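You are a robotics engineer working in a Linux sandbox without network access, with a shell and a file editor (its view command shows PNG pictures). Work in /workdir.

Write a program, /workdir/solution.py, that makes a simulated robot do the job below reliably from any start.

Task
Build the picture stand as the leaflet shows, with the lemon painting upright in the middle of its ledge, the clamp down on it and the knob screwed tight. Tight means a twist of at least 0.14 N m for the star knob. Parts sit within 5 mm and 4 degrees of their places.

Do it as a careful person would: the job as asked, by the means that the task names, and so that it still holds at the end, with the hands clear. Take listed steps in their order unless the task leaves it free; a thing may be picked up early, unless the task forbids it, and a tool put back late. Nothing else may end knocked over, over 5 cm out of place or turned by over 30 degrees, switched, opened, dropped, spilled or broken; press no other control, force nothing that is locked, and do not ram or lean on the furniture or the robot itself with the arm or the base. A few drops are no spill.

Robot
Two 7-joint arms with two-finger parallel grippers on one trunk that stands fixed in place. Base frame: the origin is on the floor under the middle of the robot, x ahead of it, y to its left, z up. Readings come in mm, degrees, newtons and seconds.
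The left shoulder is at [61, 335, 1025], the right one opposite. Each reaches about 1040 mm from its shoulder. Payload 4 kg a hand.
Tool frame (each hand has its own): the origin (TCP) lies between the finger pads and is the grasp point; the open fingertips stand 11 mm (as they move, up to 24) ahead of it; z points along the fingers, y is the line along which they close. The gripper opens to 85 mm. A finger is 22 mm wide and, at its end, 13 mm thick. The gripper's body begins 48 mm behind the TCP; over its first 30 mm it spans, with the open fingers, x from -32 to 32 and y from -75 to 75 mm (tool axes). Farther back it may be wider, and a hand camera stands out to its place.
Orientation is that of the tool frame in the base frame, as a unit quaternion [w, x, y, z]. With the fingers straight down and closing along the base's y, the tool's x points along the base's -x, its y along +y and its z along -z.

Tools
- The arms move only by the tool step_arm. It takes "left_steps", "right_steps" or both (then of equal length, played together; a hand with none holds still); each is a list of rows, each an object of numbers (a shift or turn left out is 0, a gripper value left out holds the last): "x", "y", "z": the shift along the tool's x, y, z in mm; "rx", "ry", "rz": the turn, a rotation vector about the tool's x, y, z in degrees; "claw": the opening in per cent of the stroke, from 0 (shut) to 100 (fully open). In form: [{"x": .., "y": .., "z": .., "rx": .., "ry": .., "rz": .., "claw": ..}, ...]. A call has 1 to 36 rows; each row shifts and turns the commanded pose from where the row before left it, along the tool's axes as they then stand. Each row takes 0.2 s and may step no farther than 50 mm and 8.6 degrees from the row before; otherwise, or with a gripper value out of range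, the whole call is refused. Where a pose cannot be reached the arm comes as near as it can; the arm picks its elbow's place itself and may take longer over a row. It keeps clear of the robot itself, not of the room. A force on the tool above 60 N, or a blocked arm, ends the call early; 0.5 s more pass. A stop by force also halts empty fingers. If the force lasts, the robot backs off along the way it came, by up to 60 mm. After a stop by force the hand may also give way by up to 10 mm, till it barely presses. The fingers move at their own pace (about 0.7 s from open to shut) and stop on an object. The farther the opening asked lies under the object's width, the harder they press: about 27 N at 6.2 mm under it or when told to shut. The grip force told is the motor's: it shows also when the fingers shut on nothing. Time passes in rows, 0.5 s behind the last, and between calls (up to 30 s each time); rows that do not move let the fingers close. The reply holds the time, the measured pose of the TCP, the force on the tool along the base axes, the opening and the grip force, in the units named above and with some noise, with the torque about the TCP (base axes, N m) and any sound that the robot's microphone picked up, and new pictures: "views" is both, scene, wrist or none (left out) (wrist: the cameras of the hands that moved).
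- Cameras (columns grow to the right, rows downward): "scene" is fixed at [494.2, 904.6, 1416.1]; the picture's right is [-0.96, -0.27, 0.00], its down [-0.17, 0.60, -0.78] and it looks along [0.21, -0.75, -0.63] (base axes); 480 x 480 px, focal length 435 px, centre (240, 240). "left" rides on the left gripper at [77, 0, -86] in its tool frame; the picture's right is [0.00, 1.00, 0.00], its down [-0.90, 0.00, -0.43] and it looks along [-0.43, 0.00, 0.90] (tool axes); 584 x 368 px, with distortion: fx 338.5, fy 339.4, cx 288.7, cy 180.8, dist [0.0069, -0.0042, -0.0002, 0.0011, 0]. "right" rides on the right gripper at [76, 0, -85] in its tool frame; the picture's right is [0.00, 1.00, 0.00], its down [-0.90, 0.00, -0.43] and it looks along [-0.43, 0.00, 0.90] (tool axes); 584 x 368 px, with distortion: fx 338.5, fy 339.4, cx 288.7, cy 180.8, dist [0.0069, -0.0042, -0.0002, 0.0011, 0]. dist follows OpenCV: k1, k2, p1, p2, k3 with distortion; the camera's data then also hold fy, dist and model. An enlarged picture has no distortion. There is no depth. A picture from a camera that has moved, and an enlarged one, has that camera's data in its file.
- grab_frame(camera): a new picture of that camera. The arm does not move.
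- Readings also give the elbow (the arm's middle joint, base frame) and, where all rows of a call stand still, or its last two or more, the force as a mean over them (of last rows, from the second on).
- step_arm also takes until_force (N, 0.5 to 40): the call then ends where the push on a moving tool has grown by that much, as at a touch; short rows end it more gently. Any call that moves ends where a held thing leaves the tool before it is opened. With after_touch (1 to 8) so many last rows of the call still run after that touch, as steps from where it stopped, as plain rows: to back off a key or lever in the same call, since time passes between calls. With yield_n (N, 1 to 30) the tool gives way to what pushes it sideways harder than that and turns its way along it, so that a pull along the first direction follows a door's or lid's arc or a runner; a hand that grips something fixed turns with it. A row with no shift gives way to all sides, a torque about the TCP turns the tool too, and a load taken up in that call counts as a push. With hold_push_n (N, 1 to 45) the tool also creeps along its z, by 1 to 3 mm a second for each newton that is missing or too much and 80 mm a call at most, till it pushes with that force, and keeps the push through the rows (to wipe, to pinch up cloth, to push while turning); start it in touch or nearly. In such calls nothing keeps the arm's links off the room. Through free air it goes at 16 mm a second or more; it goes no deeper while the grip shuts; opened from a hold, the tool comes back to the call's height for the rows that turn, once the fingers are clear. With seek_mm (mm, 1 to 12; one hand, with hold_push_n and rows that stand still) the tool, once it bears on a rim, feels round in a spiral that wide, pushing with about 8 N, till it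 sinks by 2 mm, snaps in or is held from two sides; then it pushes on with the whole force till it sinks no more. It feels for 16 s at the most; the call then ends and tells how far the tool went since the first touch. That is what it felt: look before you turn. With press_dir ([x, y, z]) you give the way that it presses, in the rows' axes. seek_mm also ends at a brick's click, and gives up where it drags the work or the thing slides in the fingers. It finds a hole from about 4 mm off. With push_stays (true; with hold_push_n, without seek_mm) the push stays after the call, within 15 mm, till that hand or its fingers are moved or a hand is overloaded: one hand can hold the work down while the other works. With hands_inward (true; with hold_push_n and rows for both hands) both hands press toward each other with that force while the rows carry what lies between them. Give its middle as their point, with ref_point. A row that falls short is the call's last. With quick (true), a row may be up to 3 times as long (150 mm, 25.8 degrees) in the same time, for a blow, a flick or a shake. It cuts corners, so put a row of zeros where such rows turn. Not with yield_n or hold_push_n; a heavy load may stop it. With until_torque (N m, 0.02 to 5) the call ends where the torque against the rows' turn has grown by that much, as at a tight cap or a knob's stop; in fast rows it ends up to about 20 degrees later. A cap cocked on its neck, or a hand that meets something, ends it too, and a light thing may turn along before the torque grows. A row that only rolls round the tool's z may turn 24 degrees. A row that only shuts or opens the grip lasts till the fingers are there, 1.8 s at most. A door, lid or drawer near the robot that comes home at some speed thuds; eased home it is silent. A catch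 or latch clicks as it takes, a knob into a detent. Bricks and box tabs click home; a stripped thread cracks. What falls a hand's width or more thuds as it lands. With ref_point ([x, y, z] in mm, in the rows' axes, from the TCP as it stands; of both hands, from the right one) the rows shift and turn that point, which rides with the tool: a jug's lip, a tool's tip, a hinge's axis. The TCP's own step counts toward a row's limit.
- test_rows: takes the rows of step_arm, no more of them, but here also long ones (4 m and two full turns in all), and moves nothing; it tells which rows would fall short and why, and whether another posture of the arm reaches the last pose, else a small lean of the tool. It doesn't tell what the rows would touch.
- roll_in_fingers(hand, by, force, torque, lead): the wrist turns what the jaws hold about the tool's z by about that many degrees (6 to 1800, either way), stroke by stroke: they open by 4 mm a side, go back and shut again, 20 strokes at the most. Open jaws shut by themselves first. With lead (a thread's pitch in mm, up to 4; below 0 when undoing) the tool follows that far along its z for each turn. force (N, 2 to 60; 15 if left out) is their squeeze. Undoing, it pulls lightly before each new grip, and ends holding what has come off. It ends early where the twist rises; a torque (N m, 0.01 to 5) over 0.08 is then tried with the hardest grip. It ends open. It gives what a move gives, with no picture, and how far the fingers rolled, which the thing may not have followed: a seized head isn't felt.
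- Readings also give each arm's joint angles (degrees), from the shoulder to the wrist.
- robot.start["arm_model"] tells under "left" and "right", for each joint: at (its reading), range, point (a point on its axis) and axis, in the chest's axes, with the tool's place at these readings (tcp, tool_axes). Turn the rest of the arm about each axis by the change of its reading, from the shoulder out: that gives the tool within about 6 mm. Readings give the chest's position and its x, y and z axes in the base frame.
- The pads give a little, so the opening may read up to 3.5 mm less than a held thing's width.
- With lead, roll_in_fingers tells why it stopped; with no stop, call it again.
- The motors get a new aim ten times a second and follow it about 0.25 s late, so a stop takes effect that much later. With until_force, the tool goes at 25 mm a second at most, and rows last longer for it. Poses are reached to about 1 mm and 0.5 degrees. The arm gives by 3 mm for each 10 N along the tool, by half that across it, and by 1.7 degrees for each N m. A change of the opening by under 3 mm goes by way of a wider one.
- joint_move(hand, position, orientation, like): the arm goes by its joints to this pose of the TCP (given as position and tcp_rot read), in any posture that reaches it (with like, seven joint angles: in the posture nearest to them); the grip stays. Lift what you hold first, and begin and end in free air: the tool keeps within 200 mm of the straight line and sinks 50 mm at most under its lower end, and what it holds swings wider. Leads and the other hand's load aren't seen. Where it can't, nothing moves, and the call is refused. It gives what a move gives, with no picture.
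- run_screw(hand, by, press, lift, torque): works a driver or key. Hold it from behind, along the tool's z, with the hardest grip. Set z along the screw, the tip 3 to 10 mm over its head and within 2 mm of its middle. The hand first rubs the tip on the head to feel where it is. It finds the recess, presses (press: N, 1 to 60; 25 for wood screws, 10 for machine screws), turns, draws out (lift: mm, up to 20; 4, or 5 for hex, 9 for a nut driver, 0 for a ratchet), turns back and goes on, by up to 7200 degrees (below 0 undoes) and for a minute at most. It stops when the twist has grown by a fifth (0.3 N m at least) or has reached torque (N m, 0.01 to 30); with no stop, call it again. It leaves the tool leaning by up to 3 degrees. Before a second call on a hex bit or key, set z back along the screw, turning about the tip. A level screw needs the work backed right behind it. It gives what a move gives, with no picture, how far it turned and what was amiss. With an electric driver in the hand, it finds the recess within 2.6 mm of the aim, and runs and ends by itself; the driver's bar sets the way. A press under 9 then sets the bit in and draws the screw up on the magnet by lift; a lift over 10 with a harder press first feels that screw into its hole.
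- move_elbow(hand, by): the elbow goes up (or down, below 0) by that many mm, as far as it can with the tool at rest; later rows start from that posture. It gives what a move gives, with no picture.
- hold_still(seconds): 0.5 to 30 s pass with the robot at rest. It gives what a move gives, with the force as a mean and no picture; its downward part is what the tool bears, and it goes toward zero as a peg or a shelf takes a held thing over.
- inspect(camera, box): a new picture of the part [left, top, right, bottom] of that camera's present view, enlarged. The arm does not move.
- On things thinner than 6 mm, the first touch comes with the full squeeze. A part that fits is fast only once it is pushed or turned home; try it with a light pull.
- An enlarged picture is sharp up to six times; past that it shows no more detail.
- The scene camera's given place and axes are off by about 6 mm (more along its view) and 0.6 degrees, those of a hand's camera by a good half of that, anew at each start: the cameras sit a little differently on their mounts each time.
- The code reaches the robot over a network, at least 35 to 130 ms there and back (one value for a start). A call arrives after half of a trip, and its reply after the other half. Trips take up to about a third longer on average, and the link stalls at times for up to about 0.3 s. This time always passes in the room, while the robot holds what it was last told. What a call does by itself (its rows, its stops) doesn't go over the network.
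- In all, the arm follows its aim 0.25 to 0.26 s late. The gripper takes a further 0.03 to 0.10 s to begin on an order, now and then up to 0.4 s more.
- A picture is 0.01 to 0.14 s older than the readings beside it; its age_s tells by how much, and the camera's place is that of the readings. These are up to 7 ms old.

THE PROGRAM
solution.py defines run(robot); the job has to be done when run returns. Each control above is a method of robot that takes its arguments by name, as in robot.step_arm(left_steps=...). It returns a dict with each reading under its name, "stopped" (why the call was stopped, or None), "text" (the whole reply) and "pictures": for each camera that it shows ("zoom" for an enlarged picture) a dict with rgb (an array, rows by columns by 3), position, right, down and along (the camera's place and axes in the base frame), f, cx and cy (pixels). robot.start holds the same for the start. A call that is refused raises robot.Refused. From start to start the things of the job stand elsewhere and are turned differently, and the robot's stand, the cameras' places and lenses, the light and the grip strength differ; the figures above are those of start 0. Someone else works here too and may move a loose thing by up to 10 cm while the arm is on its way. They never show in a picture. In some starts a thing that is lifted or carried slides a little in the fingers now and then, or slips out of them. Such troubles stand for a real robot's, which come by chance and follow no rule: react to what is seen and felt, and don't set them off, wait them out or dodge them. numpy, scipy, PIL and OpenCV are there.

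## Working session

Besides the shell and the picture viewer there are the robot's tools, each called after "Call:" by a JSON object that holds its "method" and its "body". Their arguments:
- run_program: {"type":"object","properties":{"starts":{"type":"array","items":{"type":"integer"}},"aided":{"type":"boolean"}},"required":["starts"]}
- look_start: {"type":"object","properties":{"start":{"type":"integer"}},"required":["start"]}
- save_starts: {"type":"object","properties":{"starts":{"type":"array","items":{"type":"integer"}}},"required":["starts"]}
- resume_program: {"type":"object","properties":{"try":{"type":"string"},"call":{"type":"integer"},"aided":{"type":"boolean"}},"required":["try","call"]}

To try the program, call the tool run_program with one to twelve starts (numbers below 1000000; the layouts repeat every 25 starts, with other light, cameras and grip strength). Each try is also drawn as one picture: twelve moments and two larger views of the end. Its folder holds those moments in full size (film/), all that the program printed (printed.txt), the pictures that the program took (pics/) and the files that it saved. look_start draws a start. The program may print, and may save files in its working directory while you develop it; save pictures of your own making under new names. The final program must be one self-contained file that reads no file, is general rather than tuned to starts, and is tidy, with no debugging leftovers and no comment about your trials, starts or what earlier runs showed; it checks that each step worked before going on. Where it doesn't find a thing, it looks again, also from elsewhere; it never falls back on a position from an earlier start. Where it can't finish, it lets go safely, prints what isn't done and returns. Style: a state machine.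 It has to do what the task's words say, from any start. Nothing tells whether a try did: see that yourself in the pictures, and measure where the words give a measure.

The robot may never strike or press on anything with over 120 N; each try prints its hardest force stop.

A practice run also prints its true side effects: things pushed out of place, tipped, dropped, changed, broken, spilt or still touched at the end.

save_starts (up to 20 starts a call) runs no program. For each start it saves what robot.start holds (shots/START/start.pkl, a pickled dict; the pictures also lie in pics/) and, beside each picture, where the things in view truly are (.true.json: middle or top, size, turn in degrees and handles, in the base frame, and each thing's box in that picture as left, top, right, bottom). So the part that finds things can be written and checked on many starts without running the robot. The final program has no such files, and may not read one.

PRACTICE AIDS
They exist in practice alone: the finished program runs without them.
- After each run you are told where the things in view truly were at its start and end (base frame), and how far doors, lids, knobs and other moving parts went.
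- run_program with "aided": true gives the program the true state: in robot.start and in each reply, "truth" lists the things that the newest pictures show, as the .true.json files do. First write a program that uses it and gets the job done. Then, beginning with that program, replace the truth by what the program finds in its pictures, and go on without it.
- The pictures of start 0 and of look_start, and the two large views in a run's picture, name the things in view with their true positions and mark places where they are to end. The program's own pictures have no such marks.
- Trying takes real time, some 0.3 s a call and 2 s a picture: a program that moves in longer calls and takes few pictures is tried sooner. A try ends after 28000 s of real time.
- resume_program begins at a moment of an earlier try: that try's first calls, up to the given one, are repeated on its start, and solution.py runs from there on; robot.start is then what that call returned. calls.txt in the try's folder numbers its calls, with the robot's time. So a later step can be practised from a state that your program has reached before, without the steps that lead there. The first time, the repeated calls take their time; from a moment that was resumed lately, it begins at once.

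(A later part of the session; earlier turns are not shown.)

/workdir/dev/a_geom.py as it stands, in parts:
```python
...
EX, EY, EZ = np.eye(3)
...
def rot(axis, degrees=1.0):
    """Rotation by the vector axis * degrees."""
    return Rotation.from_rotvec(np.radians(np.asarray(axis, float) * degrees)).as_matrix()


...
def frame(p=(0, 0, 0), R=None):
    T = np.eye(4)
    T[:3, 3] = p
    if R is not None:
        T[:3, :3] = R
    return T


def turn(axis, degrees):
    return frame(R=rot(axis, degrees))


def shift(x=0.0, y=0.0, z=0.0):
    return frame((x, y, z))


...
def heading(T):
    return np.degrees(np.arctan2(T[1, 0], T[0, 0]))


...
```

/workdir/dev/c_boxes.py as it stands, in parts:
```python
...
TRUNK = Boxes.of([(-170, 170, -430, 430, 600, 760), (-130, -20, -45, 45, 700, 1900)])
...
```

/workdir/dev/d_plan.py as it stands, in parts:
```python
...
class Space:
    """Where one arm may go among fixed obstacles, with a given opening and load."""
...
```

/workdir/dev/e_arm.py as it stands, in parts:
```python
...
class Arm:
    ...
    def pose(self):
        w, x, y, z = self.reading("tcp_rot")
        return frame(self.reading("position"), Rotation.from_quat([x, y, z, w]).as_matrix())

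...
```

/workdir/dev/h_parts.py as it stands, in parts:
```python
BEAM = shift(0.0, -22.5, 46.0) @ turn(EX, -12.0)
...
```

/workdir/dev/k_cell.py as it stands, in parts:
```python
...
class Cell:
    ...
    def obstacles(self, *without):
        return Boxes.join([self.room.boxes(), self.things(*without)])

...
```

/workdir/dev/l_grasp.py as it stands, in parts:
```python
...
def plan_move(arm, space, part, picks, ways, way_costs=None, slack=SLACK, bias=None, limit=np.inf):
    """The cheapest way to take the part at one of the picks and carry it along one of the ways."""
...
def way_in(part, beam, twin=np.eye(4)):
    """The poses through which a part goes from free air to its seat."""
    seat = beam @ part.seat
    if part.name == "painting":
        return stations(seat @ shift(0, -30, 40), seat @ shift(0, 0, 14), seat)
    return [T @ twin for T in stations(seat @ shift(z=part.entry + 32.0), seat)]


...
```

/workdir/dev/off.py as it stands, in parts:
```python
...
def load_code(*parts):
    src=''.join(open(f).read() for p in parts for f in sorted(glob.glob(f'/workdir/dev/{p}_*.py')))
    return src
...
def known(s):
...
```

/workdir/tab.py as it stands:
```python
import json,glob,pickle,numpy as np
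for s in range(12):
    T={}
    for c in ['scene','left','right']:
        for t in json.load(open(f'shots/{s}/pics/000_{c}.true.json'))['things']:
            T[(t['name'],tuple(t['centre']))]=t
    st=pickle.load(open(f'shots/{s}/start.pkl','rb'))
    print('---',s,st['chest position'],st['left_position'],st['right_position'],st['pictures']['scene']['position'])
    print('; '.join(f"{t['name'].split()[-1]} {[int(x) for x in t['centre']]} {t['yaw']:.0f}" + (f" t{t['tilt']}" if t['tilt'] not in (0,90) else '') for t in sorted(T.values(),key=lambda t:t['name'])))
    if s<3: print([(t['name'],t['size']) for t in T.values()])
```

```bash
cd /workdir; cat dev/k_cell.py dev/l_grasp.py dev/off.py dev/t_survey.py; cat /tmp/t7.py /tmp/t8.py
```

```text
# ---------------------------------------------------------- the work place

SURVEY = {"right": (((730, -110), 20, 76, 90), ((680, -400), -40, 66, 140), ((720, -310), -5, 72, 180),
                    ((730, -40), 30, 70, 200), ((730, -300), 0, 76, 270)),
          "left": (((700, 470), 5, 76, 90), ((690, 520), 15, 72, 165), ((720, 260), -10, 72, 180),
                   ((720, 60), -35, 70, 210), ((730, 200), -10, 76, 270))}


def views(target, distance, azimuth, elevation, rolls):
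    """Tool poses whose camera looks at the target, a little above the fingers in its picture."""
    z, x = rot(EZ, azimuth) @ rot(EY, elevation) @ EX, rot(EZ, azimuth) @ EY
    camera = frame(np.asarray(target) - distance * z, np.stack([x, np.cross(z, x), z], 1))
    return np.array([camera @ turn(EZ, roll) @ turn(EX, -5.0) @ inv(CAMERA_MOUNT) for roll in rolls])


class Room:
    """The table and what bounds it; cautious until it has been seen."""

    def __init__(self):
        self.table, self.front, self.wall = TABLE_HEIGHT, 440.0, -450.0
        self.leaflet, self.leaflet_half = shift(900.0, 300.0), 400.0
        self.clutter = 200.0

    def place_leaflet(self, foot):
        """From points on the near outline of its white sheet, most of which lie on its foot."""
        fits = []
        for angle in np.arange(-30.0, 30.5, 1.0):
            local = foot @ rot(EZ, angle)[:2, :2]
            near = np.percentile(local[:, 0], 8)
            fits.append(((np.abs(local[:, 0] - near) < 6.0).sum(), angle, near))
        count, angle, near = max(fits)
        if count > 50:
            local = foot @ rot(EZ, angle)[:2, :2]
            along = local[local[:, 0] < near + 15.0, 1]
            self.leaflet = turn(EZ, angle) @ shift(near - 5.0, (along.min() + along.max()) / 2)
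            self.leaflet_half = max(np.ptp(along) / 2 + 15.0, 450.0 - np.ptp(along) / 2)

    def boxes(self):
        top, half = self.table, self.leaflet_half
        leaflet = Boxes.of([(x, 300, -half, half, top, top + z) for x, z in ((0, 70), (25, 150), (55, 285))])
        return Boxes.join([leaflet.at(self.leaflet),
                           Boxes.of([(self.front, 1400, -900, 1600, top - 60, top + self.clutter),
                                     (-600, 1400, self.wall - 200, self.wall, 0, 2600),
                                     (self.front, 1400, self.wall + 1260, 1600, top, top + 70)])])


class Cell:
    """The robot among the things: free moves and pictures."""

    def __init__(self, robot):
        self.rig = Rig(robot)
        self.arms = list(self.rig.arms.values())
        self.room = Room()
        self.parts = make_parts()
        self.rng = np.random.default_rng(0)

    def things(self, *without):
        """Boxes of the parts that stand or lie at known places."""
        return Boxes.join(part.boxes() for part in self.parts.values()
                          if part.pose is not None and part.hold is None and part not in without)

    def obstacles(self, *without):
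        return Boxes.join([self.room.boxes(), self.things(*without)])

    def space(self, arm):
        load = arm.load.shape.boxes.at(arm.load.hold) if arm.load else None
        return Space(arm.kin, self.obstacles(), Boxes.join([TRUNK, self.rig.other(arm).boxes()]), arm.opening, load)

    def travel(self, arm, q):
        """Moves through free air to the posture q."""
        space = self.space(arm)
        for _ in range(3):
            path = space.route(arm.joints, q, self.rng)
            if path is None:
                raise Trouble(f"no free way for the {arm.name} arm")
            for leg in [leg for a, b in zip([arm.joints] + path, path) for leg in space.legs(a, b)]:
                stopped = arm.swing(leg)
                if stopped:
                    raise Trouble(f"the {arm.name} arm was stopped on its way: {stopped}")
                if np.abs(arm.joints - leg).max() > 25.0 and space.astray(arm.joints, leg):
                    break
            else:
                return
        raise Trouble(f"the {arm.name} arm does not take the posture asked for")

    def go_to_any(self, arm, poses, costs=0.0, room=25.0):
        """Travels to the best of the poses; tells whether one could be reached."""
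        space = self.space(arm)
        index, q, swivel, _ = space.postures(poses, 8.0)
        cost = (np.broadcast_to(costs, len(poses))[index] + 0.25 * np.abs(swivel)
                + 0.4 * np.linalg.norm((q - arm.joints) * JOINT_COST, axis=1))
        order = np.argsort(cost)
        for first in range(0, len(order), 300):
            batch = q[order[first:first + 300]]
            free = batch[space.clearance(batch) >= room]
            if len(free):
                self.travel(arm, free[0])
                return True
        return False

    def picture(self, arm, points=None):
        """A picture of the arm's camera, enlarged about the points if some are given."""
        arm.steady()
        robot, box = self.rig.robot, None
        if points is not None:
            c = apply(inv(arm.pose @ arm.mount), points)
            pixels = LENS[1:] + LENS[0] * c[:, :2] / np.maximum(c[:, 2:], 20.0)
            low, high = np.maximum(pixels.min(0), 0), np.minimum(pixels.max(0), PICTURE_SIZE)
            share = max(((high - low) / PICTURE_SIZE).max(), 1 / 6)
            if share < 0.85:
                corner = np.clip((low + high - share * PICTURE_SIZE) / 2, 0, (1 - share) * PICTURE_SIZE)
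                box = np.r_[corner, corner + share * PICTURE_SIZE].tolist()
        if box is None:
            data = robot.grab_frame(camera=arm.name)["pictures"][arm.name]
        else:
            data = robot.inspect(camera=arm.name, box=box)["pictures"]["zoom"]
        fingers = finger_boxes(arm.opening).at(arm.pose).grown(2.0)
        return Picture(data, arm, arm.pose[:3, 3], Boxes.join([fingers, self.rig.other(arm).boxes(False)]))

    def park(self, arm):
        """Takes the arm back from the table's middle."""
        side = 1.0 if arm.name == "left" else -1.0
        poses = [tool_frame((x, side * y, z), rot(EY, -lean) @ -EZ, rot(EZ, roll) @ EY)
                 for x, y, z in ((400, 300, 1090), (340, 270, 1150)) for lean in (0, 25) for roll in range(0, 360, 45)]
        if not self.go_to_any(arm, np.array(poses)):
            raise Trouble(f"no resting place for the {arm.name} arm")

    def survey(self, arm):
        """Pictures of the arm's side of the table from several places."""
        pictures = []
        for (x, y), azimuth, elevation, roll in SURVEY[arm.name]:
            turns = np.array([0, 20, -20, 40, -40])
            poses = np.concatenate([views((x, y, self.room.table), distance, azimuth, elevation, roll + turns)
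                                    for distance in (460.0, 520.0)])
            if self.go_to_any(arm, poses, np.r_[np.abs(turns), np.abs(turns) + 15]):
                pictures.append(self.picture(arm))
        return pictures


# ----------------------------------------------------------- grasp planning

HOVER = 70.0
LIFT = 70.0
SLACK = 14.0


def raised(T, height):
    T = T.copy()
    T[..., 2, 3] += height
    return T


def stations(*poses, spacing=35.0):
    """Poses along straight lines through the given ones."""
    out = [poses[0]]
    for a, b in zip(poses, poses[1:]):
        n = int(np.ceil(difference(a, b)[0] / spacing + 1e-6))
        out += [between(a, b, (k + 1) / n) for k in range(n)]
    return out


def taking(pose, grasps):
    """Tool paths that come along the fingers to a part and lift it."""
    tool = pose @ grasps
    return np.stack([tool @ shift(z=-HOVER), tool @ shift(z=-HOVER / 2), tool,
                     raised(tool, LIFT / 2), raised(tool, LIFT)], 1)


def putting(way, grasps):
    """Tool paths that carry a part along its way and draw back along the fingers."""
    tool = way[-1] @ grasps
    return np.stack([T @ grasps for T in way] + [tool @ shift(z=-25.0), tool @ shift(z=-60.0)], 1)


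class Choices:
    """Tool paths for the grasps of one grip, at any of several places of the part."""

    def __init__(self, space, grip, make, places, place_costs, grasps, opening):
        self.space, self.place_count = space, len(places)
        self.paths = np.concatenate([make(place, grip.poses[grasps]) for place in places])
        self.grasp = np.tile(grasps, len(places))
        self.place = np.repeat(np.arange(len(places)), len(grasps))
        self.cost = np.asarray(place_costs, float)[self.place]
        kin, wrist = space.kin, self.paths[..., :3, 3] - space.kin.hand * self.paths[..., :3, 2]
        stretch = np.linalg.norm(wrist - kin.shoulder, axis=2) / (kin.upper + kin.fore)
        self.cost += 250.0 * np.maximum(stretch.max(1) - 0.92, 0.0) + 150.0 * np.maximum(0.5 - stretch.min(1), 0.0)
        self.keep((stretch.max(1) < 0.988) & (stretch.min(1) > 0.38))
        hand = Boxes.join([finger_boxes(opening), finger_boxes(grip.width), PALM.grown(2.0), WRIST.grown(2.0)])
        room = np.full(len(self.cost), 8.0)
        for k in np.roll(np.arange(self.paths.shape[1]), 3):
            T = self.paths[:, k]
            extent = np.abs(T[:, 2, :3]) @ hand.half.T + hand.radius
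            above = (T[:, 2, :3] @ hand.centre.T - extent).min(1) + T[:, 2, 3] - TABLE_HEIGHT
            self.keep(above > 1.8)
            room = np.minimum(room[above > 1.8], gap(hand.at(self.paths[:, k]), space.above_table, 8.0))
            self.keep(room > 2.0)
            room = room[room > 2.0]
        self.cost += 4.0 * (8.0 - room)

    def keep(self, which):
        self.paths, self.grasp, self.place, self.cost = (v[which] for v in (self.paths, self.grasp, self.place, self.cost))

    def least_costs(self, count):
        least = np.full(count, np.inf)
        np.minimum.at(least, self.grasp, self.cost)
        return least

    def tracks(self, grasps, near):
        """For each grasp that the arm can follow: (cost, place, joint track)."""
        rows = [np.flatnonzero(self.grasp == g) for g in grasps]
        rows = np.array([r for group in rows for r in group[np.argsort(self.cost[group])[:3]]], int)
        best = {}
        for i, cost, track in self.space.tracks(self.paths[rows], near):
            grasp, cost = self.grasp[rows[i]], cost + self.cost[rows[i]]
            if cost < best.get(grasp, (np.inf,))[0]:
                best[grasp] = cost, self.place[rows[i]], track
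        return best


class Plan:
    """How an arm takes a part and where it puts it."""

    def __init__(self, cost, arm, grip, grasp, opening, pick, take_track, way, put_track):
        self.cost, self.arm, self.width, self.grasp, self.opening = cost, arm, grip.width, grasp, opening
        self.pick, self.take_track, self.way, self.put_track = pick, take_track, way, put_track


def plan_move(arm, space, part, picks, ways, way_costs=None, slack=SLACK, bias=None, limit=np.inf):
    """The cheapest way to take the part at one of the picks and carry it along one of the ways."""
    best = None
    for grip in part.grips:
        costs = grip.cost if bias is None else grip.cost + bias(grip)
        grasps, opening = np.flatnonzero(costs < limit), min(85.0, grip.width + slack)
        take = Choices(space, grip, taking, picks, 8.0 * np.arange(len(picks)), grasps, opening)
        lower = costs + take.least_costs(len(costs))
        put = Choices(space, grip, putting, ways, np.zeros(len(ways)) if way_costs is None else way_costs,
                      np.flatnonzero(lower < limit), min(85.0, grip.width + SLACK))
        lower += put.least_costs(len(costs))
        order = np.argsort(lower)[:400]
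        for first in range(0, len(order), 16):
            batch = order[first:first + 16]
            batch = batch[lower[batch] + 6.0 < limit]
            if not len(batch):
                break
            puts = put.tracks(batch, None)
            for g, (cost, pick, take_track) in take.tracks(list(puts), arm.joints).items():
                cost += costs[g] + puts[g][0]
                if cost < limit:
                    limit = cost
                    best = Plan(cost, arm, grip, grip.poses[g], opening, picks[pick], take_track,
                                ways[puts[g][1]], puts[g][2])
    return best


def way_in(part, beam, twin=np.eye(4)):
    """The poses through which a part goes from free air to its seat."""
    seat = beam @ part.seat
    if part.name == "painting":
        return stations(seat @ shift(0, -30, 40), seat @ shift(0, 0, 14), seat)
    return [T @ twin for T in stations(seat @ shift(z=part.entry + 32.0), seat)]


def way_down(pose):
    return stations(raised(pose, LIFT - 1.0), pose)


import pickle,time,sys,glob
def load_code(*parts):
    src=''.join(open(f).read() for p in parts for f in sorted(glob.glob(f'/workdir/dev/{p}_*.py')))
    return src
class FakeRobot:
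    class Refused(Exception): pass
    def __init__(s,start): s.start=start
def load_survey(path):
    D=pickle.load(open(path,'rb')); c=Cell(FakeRobot(D['start']))
    pics=[Picture(l['data'],c.rig.arms[l['h']],l['position'],Boxes(**l['blockers'])) for l in D['log']]
    return c,pics
def tile(ims,cols,out='/tmp/m.png',scale=1.0):
    h=max(i.shape[0] for i in ims);w=max(i.shape[1] for i in ims)
    ims=[np.pad(i,((0,h-i.shape[0]),(0,w-i.shape[1]),(0,0))) for i in ims];ims+=[ims[0]*0]*(-len(ims)%cols)
    M=np.concatenate([np.concatenate(ims[i:i+cols],1) for i in range(0,len(ims),cols)])[...,::-1]
    cv2.imwrite(out,cv2.resize(M,None,fx=scale,fy=scale,interpolation=cv2.INTER_AREA))
def teleport(c):
    def travel(arm,q):
        T=arm.kin.forward(q)[0][0]; x,y,z,w=Rotation.from_matrix(T[:3,:3]).as_quat()
        c.rig.readings.update({arm.name+'_position':T[:3,3],arm.name+'_tcp_rot':[w,x,y,z],arm.name+'_joint angles':q}); arm.aim=T
    c.travel=travel
def true_poses(things,table=740):
    out={};LIE=turn(EX,-90)
    for t in things:
        n=t['name'].split()[-1];x,y,z=t['centre'];F=frame((x,y,table),rot(EZ,t['yaw']))
        if n=='post': n='right post' if 'right post' not in out else 'left post'; out[n]=F@shift(0,-90.5,8)@LIE
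        elif n=='mast': out[n]=F@shift(0,-145,7)@LIE
        elif n=='ledge': out[n]=F@shift(y=13.7)
        elif n=='clamp': out[n]=F@shift(0,-23,16.4)@LIE
        elif n=='painting': out[n]=F@shift(z=6); out['rest']=F
        elif n in('base','rail','knob','block'): out[n]=F
    return out
def layout(s):
    import json
    T={}
    for c in ['scene','left','right']:
        for t in json.load(open(f'/workdir/shots/{s}/pics/000_{c}.true.json'))['things']: T[(t['name'],tuple(t['centre']))]=t
    P=true_poses(sorted(T.values(),key=lambda t:t['centre'][1]))
    if 'block' not in P: P['block']=frame({3:(745,-395,740),5:(695,-295,740)}[s],rot(EZ,-90))
    return P
def surveyed(s):
    import os
    c,pics=load_survey(f'/workdir/runs/009_start{s}/log.pkl'); f=f'/tmp/mounts9_{s}.pkl'
    if not os.path.exists(f): calibrate(c.arms,pics); pickle.dump([a.mount for a in c.arms],open(f,'wb'))
    for a,m in zip(c.arms,pickle.load(open(f,'rb'))): a.mount=m
    return c,pics
def known(s):
    import os
    c=Cell(FakeRobot(pickle.load(open(f'/workdir/shots/{s}/start.pkl','rb')))); f=f'/tmp/room9_{s}.pkl'
    if not os.path.exists(f):
        d,pics=surveyed(s)
        for a in d.arms: a.table_colour=table_colour([p for p in pics if p.arm is a],740)
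        survey_room(d.room,pics); pickle.dump(vars(d.room),open(f,'wb'))
    vars(c.room).update(pickle.load(open(f,'rb'))); c.room.clutter=0
    for n,T in layout(s).items(): c.parts[n].pose=T
    c.parts['block'].pose=frame((c.room.front+209,c.room.wall+280,740)); c.parts['knob'].pose=c.parts['knob'].pose@turn(EZ,30)
    return c
import pickle,time
np.set_printoptions(precision=2,suppress=True,linewidth=170)
def run(robot):
    log=[]
    init=Picture.__init__
    def rec(self,data,arm,position,blockers):
        log.append(dict(data=data,h=arm.name,position=position,blockers=vars(blockers))); init(self,data,arm,position,blockers)
    Picture.__init__=rec
    c=Cell(robot); L,R=c.arms; pics=[]
    try:
        c.park(L); pics+=c.survey(R); c.park(R); pics+=c.survey(L)
        calibrate(c.arms,pics)
    except Trouble as e: print('TROUBLE',e)
    print(len(pics))
    pickle.dump(dict(log=log,start=robot.start),open('log.pkl','wb'))
exec(open('/workdir/dev/off.py').read()); exec(load_code(*'abcdefghijkl'))
np.set_printoptions(precision=0,suppress=True,linewidth=190)
yaw=float(sys.argv[1]); bx=float(sys.argv[2])
for s in map(int,sys.argv[3:]):
    c=known(s); P=c.parts
    P['base'].pose=frame((max(bx,c.room.front+107),P['mast'].pose[1,3]-185,740),rot(EZ,yaw)); beam=P['base'].pose@BEAM
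    print('==',s,P['base'].pose[:2,3])
    for n in ['mast','right post','left post','ledge','rail','painting','clamp','knob']:
        p=P[n]; t=time.time(); out=[]
        for a in c.arms:
            sp=Space(a.kin,c.obstacles(p),TRUNK)
            pl=plan_move(a,sp,p,[p.pose],[way_in(p,beam,w) for w in p.twins])
            out.append('-' if pl is None else f'{pl.cost:.0f} w{pl.width:.0f} at{pl.grasp[:3,3]} z{pl.grasp[:3,2]*10} x{pl.grasp[:3,0]*10}')
        print(f'  {n:10s}',' | '.join(out),round(time.time()-t,1))
        p.pose=beam@p.seat
exec(open('/workdir/dev/off.py').read()); exec(load_code(*'abcdefghijkl'))
np.set_printoptions(precision=0,suppress=True,linewidth=190)
c=known(0); P=c.parts
nom={'mast':(0,650,330,-90),'right post':(0,620,330,-90),'left post':(0,620,330,-90),'ledge':(1,600,-270,-90),'rail':(0,680,450,0),'painting':(1,760,-230,-90),'clamp':(1,680,-250,-90),'knob':(1,650,-250,0)}
print('  x    y  yaw ',*[f'{n[:6]:>9s}' for n in nom])
for bx in eval(sys.argv[1]):
  for by in (-90,20,120):
    c.room.wall=by-600
    for yaw in (-105,-90,-75,-60,-45,-20):
        for p in P.values(): p.pose=None
        P['base'].pose=frame((bx,by,740),rot(EZ,yaw)); beam=P['base'].pose@BEAM; out=[]
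        for n,(h,x,y,w) in nom.items():
            p=P[n]; o=[]
            for a in c.arms:
                sp=Space(a.kin,c.obstacles(p),TRUNK)
                side=1 if a.name=='left' else -1
                pose=frame((x,side*(abs(y)+20) if a.name=='left' else by-300,740),rot(EZ,w))@p.rests[0]
                sp2=Space(a.kin,Boxes.join([c.room.boxes()]),TRUNK)
                bias=(lambda g: 1e3*(g.poses[:,2,2]>-.99)) if n=='knob' else None
                if a.name=='left': pose=moved(pose,(0,max(0,by+330-pose[1,3]),0))
                pl=plan_move(a,sp,p,[pose],[way_in(p,beam,w) for w in p.twins],bias=bias,limit=200)
                o.append('  -' if pl is None else f'{pl.cost:3.0f}')
            out.append(' '+'|'.join(o)+' ')
            p.pose=beam@p.seat
        print(f'{bx:4d} {by:4d} {yaw:4d} ',*out,flush=True)
```

View /workdir/start0/pics/000_scene.png

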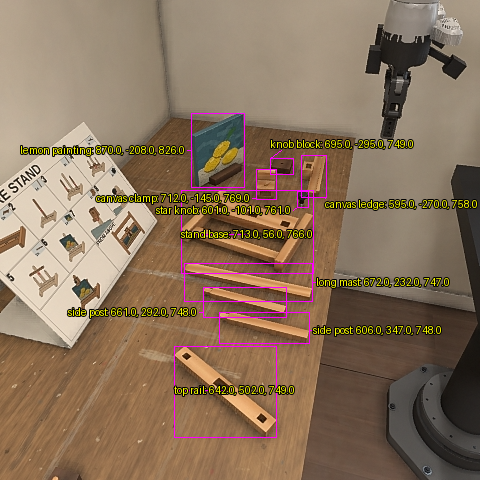

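```bash
cd /workdir; python3 tab.py; ls pics runs; cat shots/0/pics/000_scene.true.json | head -c 2500
```

```text
--- 0 [0.2, -0.0, 1024.8] [439.5, 135.3, 1105.4] [429.0, -165.3, 1073.9] [ 494.2  904.6 1416.1]
clamp [712, -145, 769] 10; ledge [595, -270, 758] -88; block [695, -295, 749] -90; painting [870, -208, 826] -115; mast [672, 232, 747] -92; post [661, 292, 748] -95; post [606, 347, 748] -92; base [713, 56, 766] -11; knob [601, -101, 761] 94; rail [642, 502, 749] -27
[('stand base', [272.0, 205.0, 52.0]), ('long mast', [28.0, 14.0, 290.0]), ('side post', [20.0, 16.0, 181.0]), ('side post', [20.0, 16.0, 181.0]), ('canvas ledge', [220.0, 61.0, 36.0]), ('top rail', [220.0, 28.0, 18.0]), ('lemon painting', [200.0, 17.0, 160.0]), ('canvas clamp', [50.0, 62.0, 59.0]), ('star knob', [27.0, 30.0, 43.0]), ('knob block', [60.0, 60.0, 19.0])]
--- 1 [-0.1, 0.1, 1024.8] [444.1, 118.7, 1037.8] [477.7, -259.3, 1007.9] [ 348.2  820.2 1471. ]
clamp [695, -134, 769] -34; ledge [596, -228, 758] -84; block [695, -245, 749] -90; painting [828, -186, 826] -87; mast [695, 286, 747] -85; rest [828, -186, 751] -87; post [640, 341, 748] -88; post [637, 435, 748] -101; base [690, 91, 766] -26; knob [713, -346, 761] 102; rail [638, 534, 749] -4
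[('stand base', [272.0, 205.0, 52.0]), ('long mast', [28.0, 14.0, 290.0]), ('side post', [20.0, 16.0, 181.0]), ('side post', [20.0, 16.0, 181.0]), ('canvas ledge', [220.0, 61.0, 36.0]), ('top rail', [220.0, 28.0, 18.0]), ('lemon painting', [200.0, 17.0, 160.0]), ('canvas clamp', [50.0, 62.0, 59.0]), ('star knob', [27.0, 30.0, 43.0]), ('knob block', [60.0, 60.0, 19.0]), ('painting rest', [120.0, 70.0, 22.0])]
--- 2 [-0.0, -0.2, 1024.8] [522.4, 149.5, 1035.5] [433.3, -153.0, 1071.7] [  76.8  955.4 1671.8]
clamp [903, -125, 769] -107; ledge [545, -230, 758] 91; block [695, -245, 749] -90; painting [795, -235, 826] -88; mast [671, 261, 747] -92; post [708, 357, 748] -88; post [629, 416, 748] -86; base [672, 65, 766] 166; knob [685, -161, 761] -3; rail [653, 488, 749] -3
[('stand base', [272.0, 205.0, 52.0]), ('long mast', [28.0, 14.0, 290.0]), ('side post', [20.0, 16.0, 181.0]), ('side post', [20.0, 16.0, 181.0]), ('canvas ledge', [220.0, 61.0, 36.0]), ('top rail', [220.0, 28.0, 18.0]), ('lemon painting', [200.0, 17.0, 160.0]), ('canvas clamp', [50.0, 62.0, 59.0]), ('star knob', [27.0, 30.0, 43.0]), ('knob block', [60.0, 60.0, 19.0])]
--- 3 [0.0, 0.2, 1024.8] [373.4, 47.0, 1032.7] [427.0, -336.5, 1073.3] [ 334.2  399.6 1708.3]
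clamp [724, -273, 769] -95; ledge [607, -433, 758] 99; painting [952, -272, 826] -85; mast [702, 117, 747] -82; post [660, 188, 748] -96; post [662, 245, 748] -97; base [693, -74, 766] -167; knob [575, -243, 761] -48; rail [808, 357, 749] 154
--- 4 [0.1, 0.1, 1024.9] [514.0, 176.1, 1040.4] [502.9, -205.1, 1022.2] [ 379.6  849.8 1562.7]
clamp [708, -125, 769] -50; ledge [581, -263, 758] -94; block [695, -245, 749] -90; painting [880, -168, 826] -92; mast [649, 295, 747] -93; post [592, 350, 748] -94; post [638, 396, 748] -91; base [636, 96, 766] -99; knob [621, -104, 761] 137; rail [680, 544, 749] -71
--- 5 [0.0, 0.1, 1024.6] [517.3, 167.1, 1040.6] [417.4, -193.5, 1089.4] [ 134.4  927.7 1655.8]
clamp [822, -14, 769] -82; ledge [575, -283, 758] 91; painting [907, -229, 826] -57; mast [676, 203, 747] -90; post [670, 248, 748] -89; post [663, 293, 748] -90; base [657, 0, 766] -90; knob [523, -64, 761] 6; rail [712, 391, 749] -154
--- 6 [-0.0, 0.1, 1024.6] [438.0, 140.3, 1089.7] [488.6, -237.9, 1002.7] [-175.  1129.6 1967.7]
clamp [743, -130, 769] -154; ledge [627, -272, 758] -97; block [745, -245, 749] -90; painting [897, -216, 826] -78; mast [711, 275, 747] -97; post [670, 354, 748] -87; post [703, 394, 748] -90; base [738, 118, 766] 0; knob [723, -349, 761] 115; rail [708, 488, 749] -24
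--- 7 [-0.1, -0.1, 1024.6] [431.4, 159.2, 1082.4] [438.7, -137.4, 1045.6] [ 396.2  934.6 1472.3]
clamp [675, -68, 769] 164; ledge [572, -116, 758] -90; block [695, -195, 749] -90; painting [840, -158, 826] -123; mast [719, 322, 747] -95; post [662, 382, 748] -92; post [736, 471, 748] -122; base [727, 139, 766] -175; knob [727, -292, 761] 158; rail [808, 595, 749] 6
--- 8 [0.0, 0.0, 1024.8] [419.4, 188.2, 1092.9] [422.5, -181.6, 1083.3] [ 450.5  593.  1688.4]
clamp [635, -382, 769] -116; ledge [533, -236, 758] 94; block [695, -295, 749] -90; painting [894, -154, 826] -103; mast [672, 244, 747] -91; post [615, 306, 748] -92; post [620, 380, 748] -89; base [661, 98, 766] -178; knob [619, -176, 761] 124; rail [698, 492, 749] 179
--- 9 [0.1, -0.1, 1024.8] [489.9, 235.3, 1029.4] [494.6, -225.6, 1018.4] [ 568.7  946.9 1464.9]
clamp [779, -335, 769] 171; ledge [598, -170, 758] 93; block [745, -245, 749] -90; painting [883, -190, 826] -59; mast [731, 273, 747] -89; post [674, 339, 748] -104; post [662, 412, 748] -92; base [732, 110, 766] 9; knob [722, -127, 761] -115; rail [720, 538, 749] -48
--- 10 [-0.2, 0.0, 1024.9] [498.9, 215.4, 1023.4] [429.8, -163.6, 1083.1] [ 258.6  774.5 1501.5]
clamp [806, 63, 769] 39; ledge [573, -278, 758] -79; block [695, -295, 749] -90; painting [811, -231, 826] -85; mast [690, 250, 747] -90; post [646, 303, 748] -96; post [640, 353, 748] -88; base [628, 52, 766] -92; knob [588, -129, 761] 154; rail [641, 487, 749] -136
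--- 11 [-0.2, -0.1, 1024.8] [531.6, 112.2, 1025.0] [505.7, -370.9, 1012.1] [ 109.8 1287.7 1955.9]
clamp [813, -440, 769] -46; ledge [573, -370, 758] 111; block [695, -395, 749] -90; painting [841, -236, 826] -82; mast [664, 112, 747] -99; rest [841, -236, 751] -82; post [729, 207, 748] -87; post [672, 287, 748] -65; base [649, -91, 766] -92; knob [688, -313, 761] 151; rail [700, 379, 749] -2
pics:

runs:
002_start0
003_start0
004_start0
005_start0
006_start0
007_start0
008_start3
008_start7
009_start0
009_start1
009_start10
009_start11
009_start2
009_start3
009_start4
009_start5
009_start6
009_start7
009_start8
009_start9
{"time_s": 0.0, "things": [{"name": "stand base", "centre": [713.0, 56.0, 766.0], "size": [272.0, 205.0, 52.0], "yaw": -11.0, "tilt": 0, "foot_top_z": [740.0, 792.0], "box": [181, 190, 313, 273]}, {"name": "long mast", "centre": [672.0, 232.0, 747.0], "size": [28.0, 14.0, 290.0], "yaw": -92.0, "tilt": 90, "foot_top_z": [740.0, 754.0], "box": [184, 263, 312, 301]}, {"name": "side post", "centre": [661.0, 292.0, 748.0], "size": [20.0, 16.0, 181.0], "yaw": -95.0, "tilt": 90, "foot_top_z": [740.0, 756.0], "box": [203, 287, 286, 317]}, {"name": "side post", "centre": [606.0, 347.0, 748.0], "size": [20.0, 16.0, 181.0], "yaw": -92.0, "tilt": 90, "foot_top_z": [740.0, 756.0], "box": [219, 312, 309, 343]}, {"name": "canvas ledge", "centre": [595.0, -270.0, 758.0], "size": [220.0, 61.0, 36.0], "yaw": -88.0, "tilt": 0, "foot_top_z": [740.0, 776.0], "box": [301, 155, 326, 197]}, {"name": "top rail", "centre": [642.0, 502.0, 749.0], "size": [220.0, 28.0, 18.0], "yaw": -27.0, "tilt": 0, "foot_top_z": [740.0, 758.0], "box": [174, 346, 276, 437]}, {"name": "lemon painting", "centre": [870.0, -208.0, 826.0], "size": [200.0, 17.0, 160.0], "yaw": -115.0, "tilt": 0, "foot_top_z":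 [746.0, 906.0], "box": [191, 113, 244, 187]}, {"name": "canvas clamp", "centre": [712.0, -145.0, 769.0], "size": [50.0, 62.0, 59.0], "yaw": 10.0, "tilt": 0, "foot_top_z": [740.0, 799.0], "box": [256, 169, 276, 199]}, {"name": "star knob", "centre": [601.0, -101.0, 761.0], "size": [27.0, 30.0, 43.0], "yaw": 94.0, "tilt": 0, "foot_top_z": [740.0, 783.0], "box": [297, 191, 308, 207]}, {"name": "knob block", "centre": [695.0, -295.0, 749.0], "size": [60.0, 60.0, 19.0], "yaw": -90.0, "tilt": 0, "foot_top_z": [740.0, 759.0], "box": [270, 158, 293, 174]}]}
```

```bash
cd /workdir; cat > /tmp/t9.py <<'EOF'
exec(open('/workdir/dev/off.py').read()); exec(load_code(*'abcdefghijkl'))
np.set_printoptions(precision=0,suppress=True,linewidth=190)
def tipped(T,g): return T@shift(0,-35,-6)@turn(EX,g)@shift(0,35,6)
def taking(pose, grasps):
    tool = pose @ grasps
    up=lambda h: pose@shift(z=h)@grasps
    return np.stack([tool @ shift(z=-40), tool @ shift(z=-20), tool, up(20), up(45)], 1)
for s in map(int,sys.argv[1:]):
    c=known(s); P=c.parts; p=P['painting']; R=c.arms[1]
    print('==',s,p.pose[:3,3],round(heading(p.pose)))
    for bx in (600,650):
      for yaw in (-105,-90,-75,-60,-45,-20):
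        P['base'].pose=frame((bx,P['base'].pose[1,3],740),rot(EZ,yaw)); beam=P['base'].pose@BEAM
        for n in ['mast','right post','left post','ledge','rail']: P[n].pose=beam@P[n].seat
        sp=Space(R.kin,c.obstacles(p,P['rest']),TRUNK); G=(0,8,14,20,26,32,38)
        picks=[tipped(p.pose,g) for g in G]
        pl=plan_move(R,sp,p,picks,[way_in(p,beam)])
        print(bx,yaw,'-' if pl is None else f'{pl.cost:.0f} g{[G[i] for i in range(len(G)) if picks[i] is pl.pick]} at{pl.grasp[:3,3]} z{pl.grasp[:3,2]*10} x{pl.grasp[:3,0]*10}')
EOF
python3 /tmp/t9.py 0 3 2 7
```

```text
== 0 [ 870. -208.  746.] -115
600 -105 45 g[8] at[ 45.   0. 167.] z[-7.  0. -7.] x[-7.  0.  7.]
600 -90 45 g[8] at[ 45.   0. 167.] z[-7.  0. -7.] x[-7.  0.  7.]
600 -75 60 g[8] at[ 45.   0. 167.] z[-7.  0. -7.] x[-7.  0.  7.]
600 -60 -
600 -45 -
600 -20 124 g[38] at[-34.   0. 168.] z[  3.   0. -10.] x[-10.   0.  -3.]
650 -105 45 g[8] at[ 45.   0. 167.] z[-7.  0. -7.] x[-7.  0.  7.]
650 -90 45 g[8] at[ 45.   0. 167.] z[-7.  0. -7.] x[-7.  0.  7.]
650 -75 -
650 -60 -
650 -45 -
650 -20 -
== 3 [ 952. -272.  746.] -85
600 -105 78 g[32] at[ 34.   0. 168.] z[ -3.   0. -10.] x[-10.   0.   3.]
600 -90 88 g[32] at[ 34.   0. 168.] z[ -3.   0. -10.] x[-10.   0.   3.]
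600 -75 111 g[32] at[ 34.   0. 168.] z[ -3.   0. -10.] x[-10.   0.   3.]
600 -60 -
600 -45 88 g[32] at[-40.   0. 170.] z[ 5.  0. -9.] x[-9.  0. -5.]
600 -20 77 g[32] at[-34.   0. 168.] z[  3.   0. -10.] x[-10.   0.  -3.]
650 -105 88 g[32] at[ 50.   0. 172.] z[ -3.   0. -10.] x[-10.   0.   3.]
650 -90 105 g[32] at[ 40.   0. 170.] z[-5.  0. -9.] x[-9.  0.  5.]
650 -75 -
650 -60 -
650 -45 104 g[32] at[-40.   0. 170.] z[ 5.  0. -9.] x[-9.  0. -5.]
650 -20 77 g[32] at[-34.   0. 168.] z[  3.   0. -10.] x[-10.   0.  -3.]
== 2 [ 795. -235.  746.] -88
600 -105 52 g[14] at[ 50.   0. 172.] z[ -3.   0. -10.] x[-10.   0.   3.]
600 -90 80 g[14] at[ 65.   0. 172.] z[ -3.   0. -10.] x[-10.   0.   3.]
600 -75 -
600 -60 -
600 -45 -
600 -20 65 g[20] at[-40.   0. 170.] z[ 5.  0. -9.] x[-9.  0. -5.]
650 -105 77 g[14] at[ 80.   0. 172.] z[ -3.   0. -10.] x[-10.   0.   3.]
650 -90 -
650 -75 -
650 -60 -
650 -45 -
650 -20 70 g[26] at[-45.   0. 167.] z[ 7.  0. -7.] x[-7.  0. -7.]
== 7 [ 840. -158.  746.] -123
600 -105 45 g[8] at[ 45.   0. 167.] z[-7.  0. -7.] x[-7.  0.  7.]
600 -90 45 g[8] at[ 45.   0. 167.] z[-7.  0. -7.] x[-7.  0.  7.]
600 -75 73 g[8] at[ 45.   0. 167.] z[-7.  0. -7.] x[-7.  0.  7.]
600 -60 -
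600 -45 -
600 -20 -
650 -105 45 g[8] at[ 45.   0. 167.] z[-7.  0. -7.] x[-7.  0.  7.]
650 -90 49 g[8] at[ 45.   0. 167.] z[-7.  0. -7.] x[-7.  0.  7.]
650 -75 -
650 -60 -
650 -45 -
650 -20 -
```

```bash
cd /workdir; head -20 runs/009_start4/calls.txt | cut -c1-220; ls runs/009_start4 runs/009_start4/pics | head -40; tail -30 runs/009_start4/printed.txt | cut -c1-250; cat /tmp/t5.py
```

```text
1 4.8 s joint_move
2 8.1 s joint_move
3 9.5 s hold_still
4 9.6 s grab_frame
5 18.6 s joint_move
6 20.2 s hold_still
7 20.3 s grab_frame
8 22.7 s joint_move
9 24.2 s hold_still
10 24.3 s grab_frame
11 26.1 s joint_move
12 27.5 s hold_still
13 27.6 s grab_frame
14 33.1 s joint_move
15 34.5 s hold_still
16 34.6 s grab_frame
17 37.1 s joint_move
18 49.7 s joint_move
19 51.1 s hold_still
20 51.2 s grab_frame
runs/009_start4:
calls.txt
film
film.png
log.pkl
pics
printed.txt
solution.py

runs/009_start4/pics:
000_left.json
000_left.png
000_right.json
000_right.png
000_scene.json
000_scene.png
005_right.json
005_right.png
009_right.json
009_right.png
013_right.json
013_right.png
016_right.json
016_right.png
020_right.json
020_right.png
025_left.json
025_left.png
029_left.json
029_left.png
033_left.json
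033_left.png
037_left.json
037_left.png
040_left.json
040_left.png
table -1.2193425374709472 0.286234805240856 [ 0.54 -0.81  2.79 -0.19  0.18  0.01  3.66  2.72 -5.82 -0.15  0.07  0.12 -0.01]
10
exec(open('/workdir/dev/off.py').read()); exec(load_code(*'abcdefghijk').replace('print("   ", part.name, [round(float(r[0]), 2) for r in results[1:]])','global Q;Q=[round(float(r[0]), 2) for r in results[1:]]'))
np.set_printoptions(precision=2,suppress=True,linewidth=170)
def err(part,T,P):
    names=[n for n in P if n.split()[-1]==part.name.split()[-1]]
    if part.name=='knob': return np.linalg.norm(T[:3,3]-P['knob'][:3,3])
    return min(np.linalg.norm(apply(T@w,part.shape.boxes.corners())-apply(P[n],part.shape.boxes.corners()),axis=1).max() for n in names for w in part.twins)
for s in map(int,sys.argv[1:]):
    c,pics=surveyed(s); P=layout(s)
    for a in c.arms: a.table_colour=table_colour([p for p in pics if p.arm is a],740)
    t=time.time(); survey_room(c.room,pics); r=c.room; out=[]
    g=Grid(r.front-10,1100,r.wall,r.wall+1260,2.5); O={}
    for n in ['base','painting','ledge','mast','rail','right post','left post','clamp','knob','block']:
        p=c.parts[n]
        if p.material not in O: O[p.material]=Overhead(pics,g,p.material)
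        q,f=locate(p,pics,O[p.material],p.rests[:1],c.things(),740)
        p.pose=f.pose; out.append(f'{n[:5]} {err(p,f.pose,P):.1f} {Q[:3]}')
        if n=='painting': c.parts['rest'].pose=f.pose@shift(z=-6)
    print('==',s,r.front-P['block'][0,3],r.wall-P['block'][1,3],r.leaflet[:2,3],round(heading(r.leaflet)),round(r.leaflet_half),round(time.time()-t,1),'; '.join(out))
```

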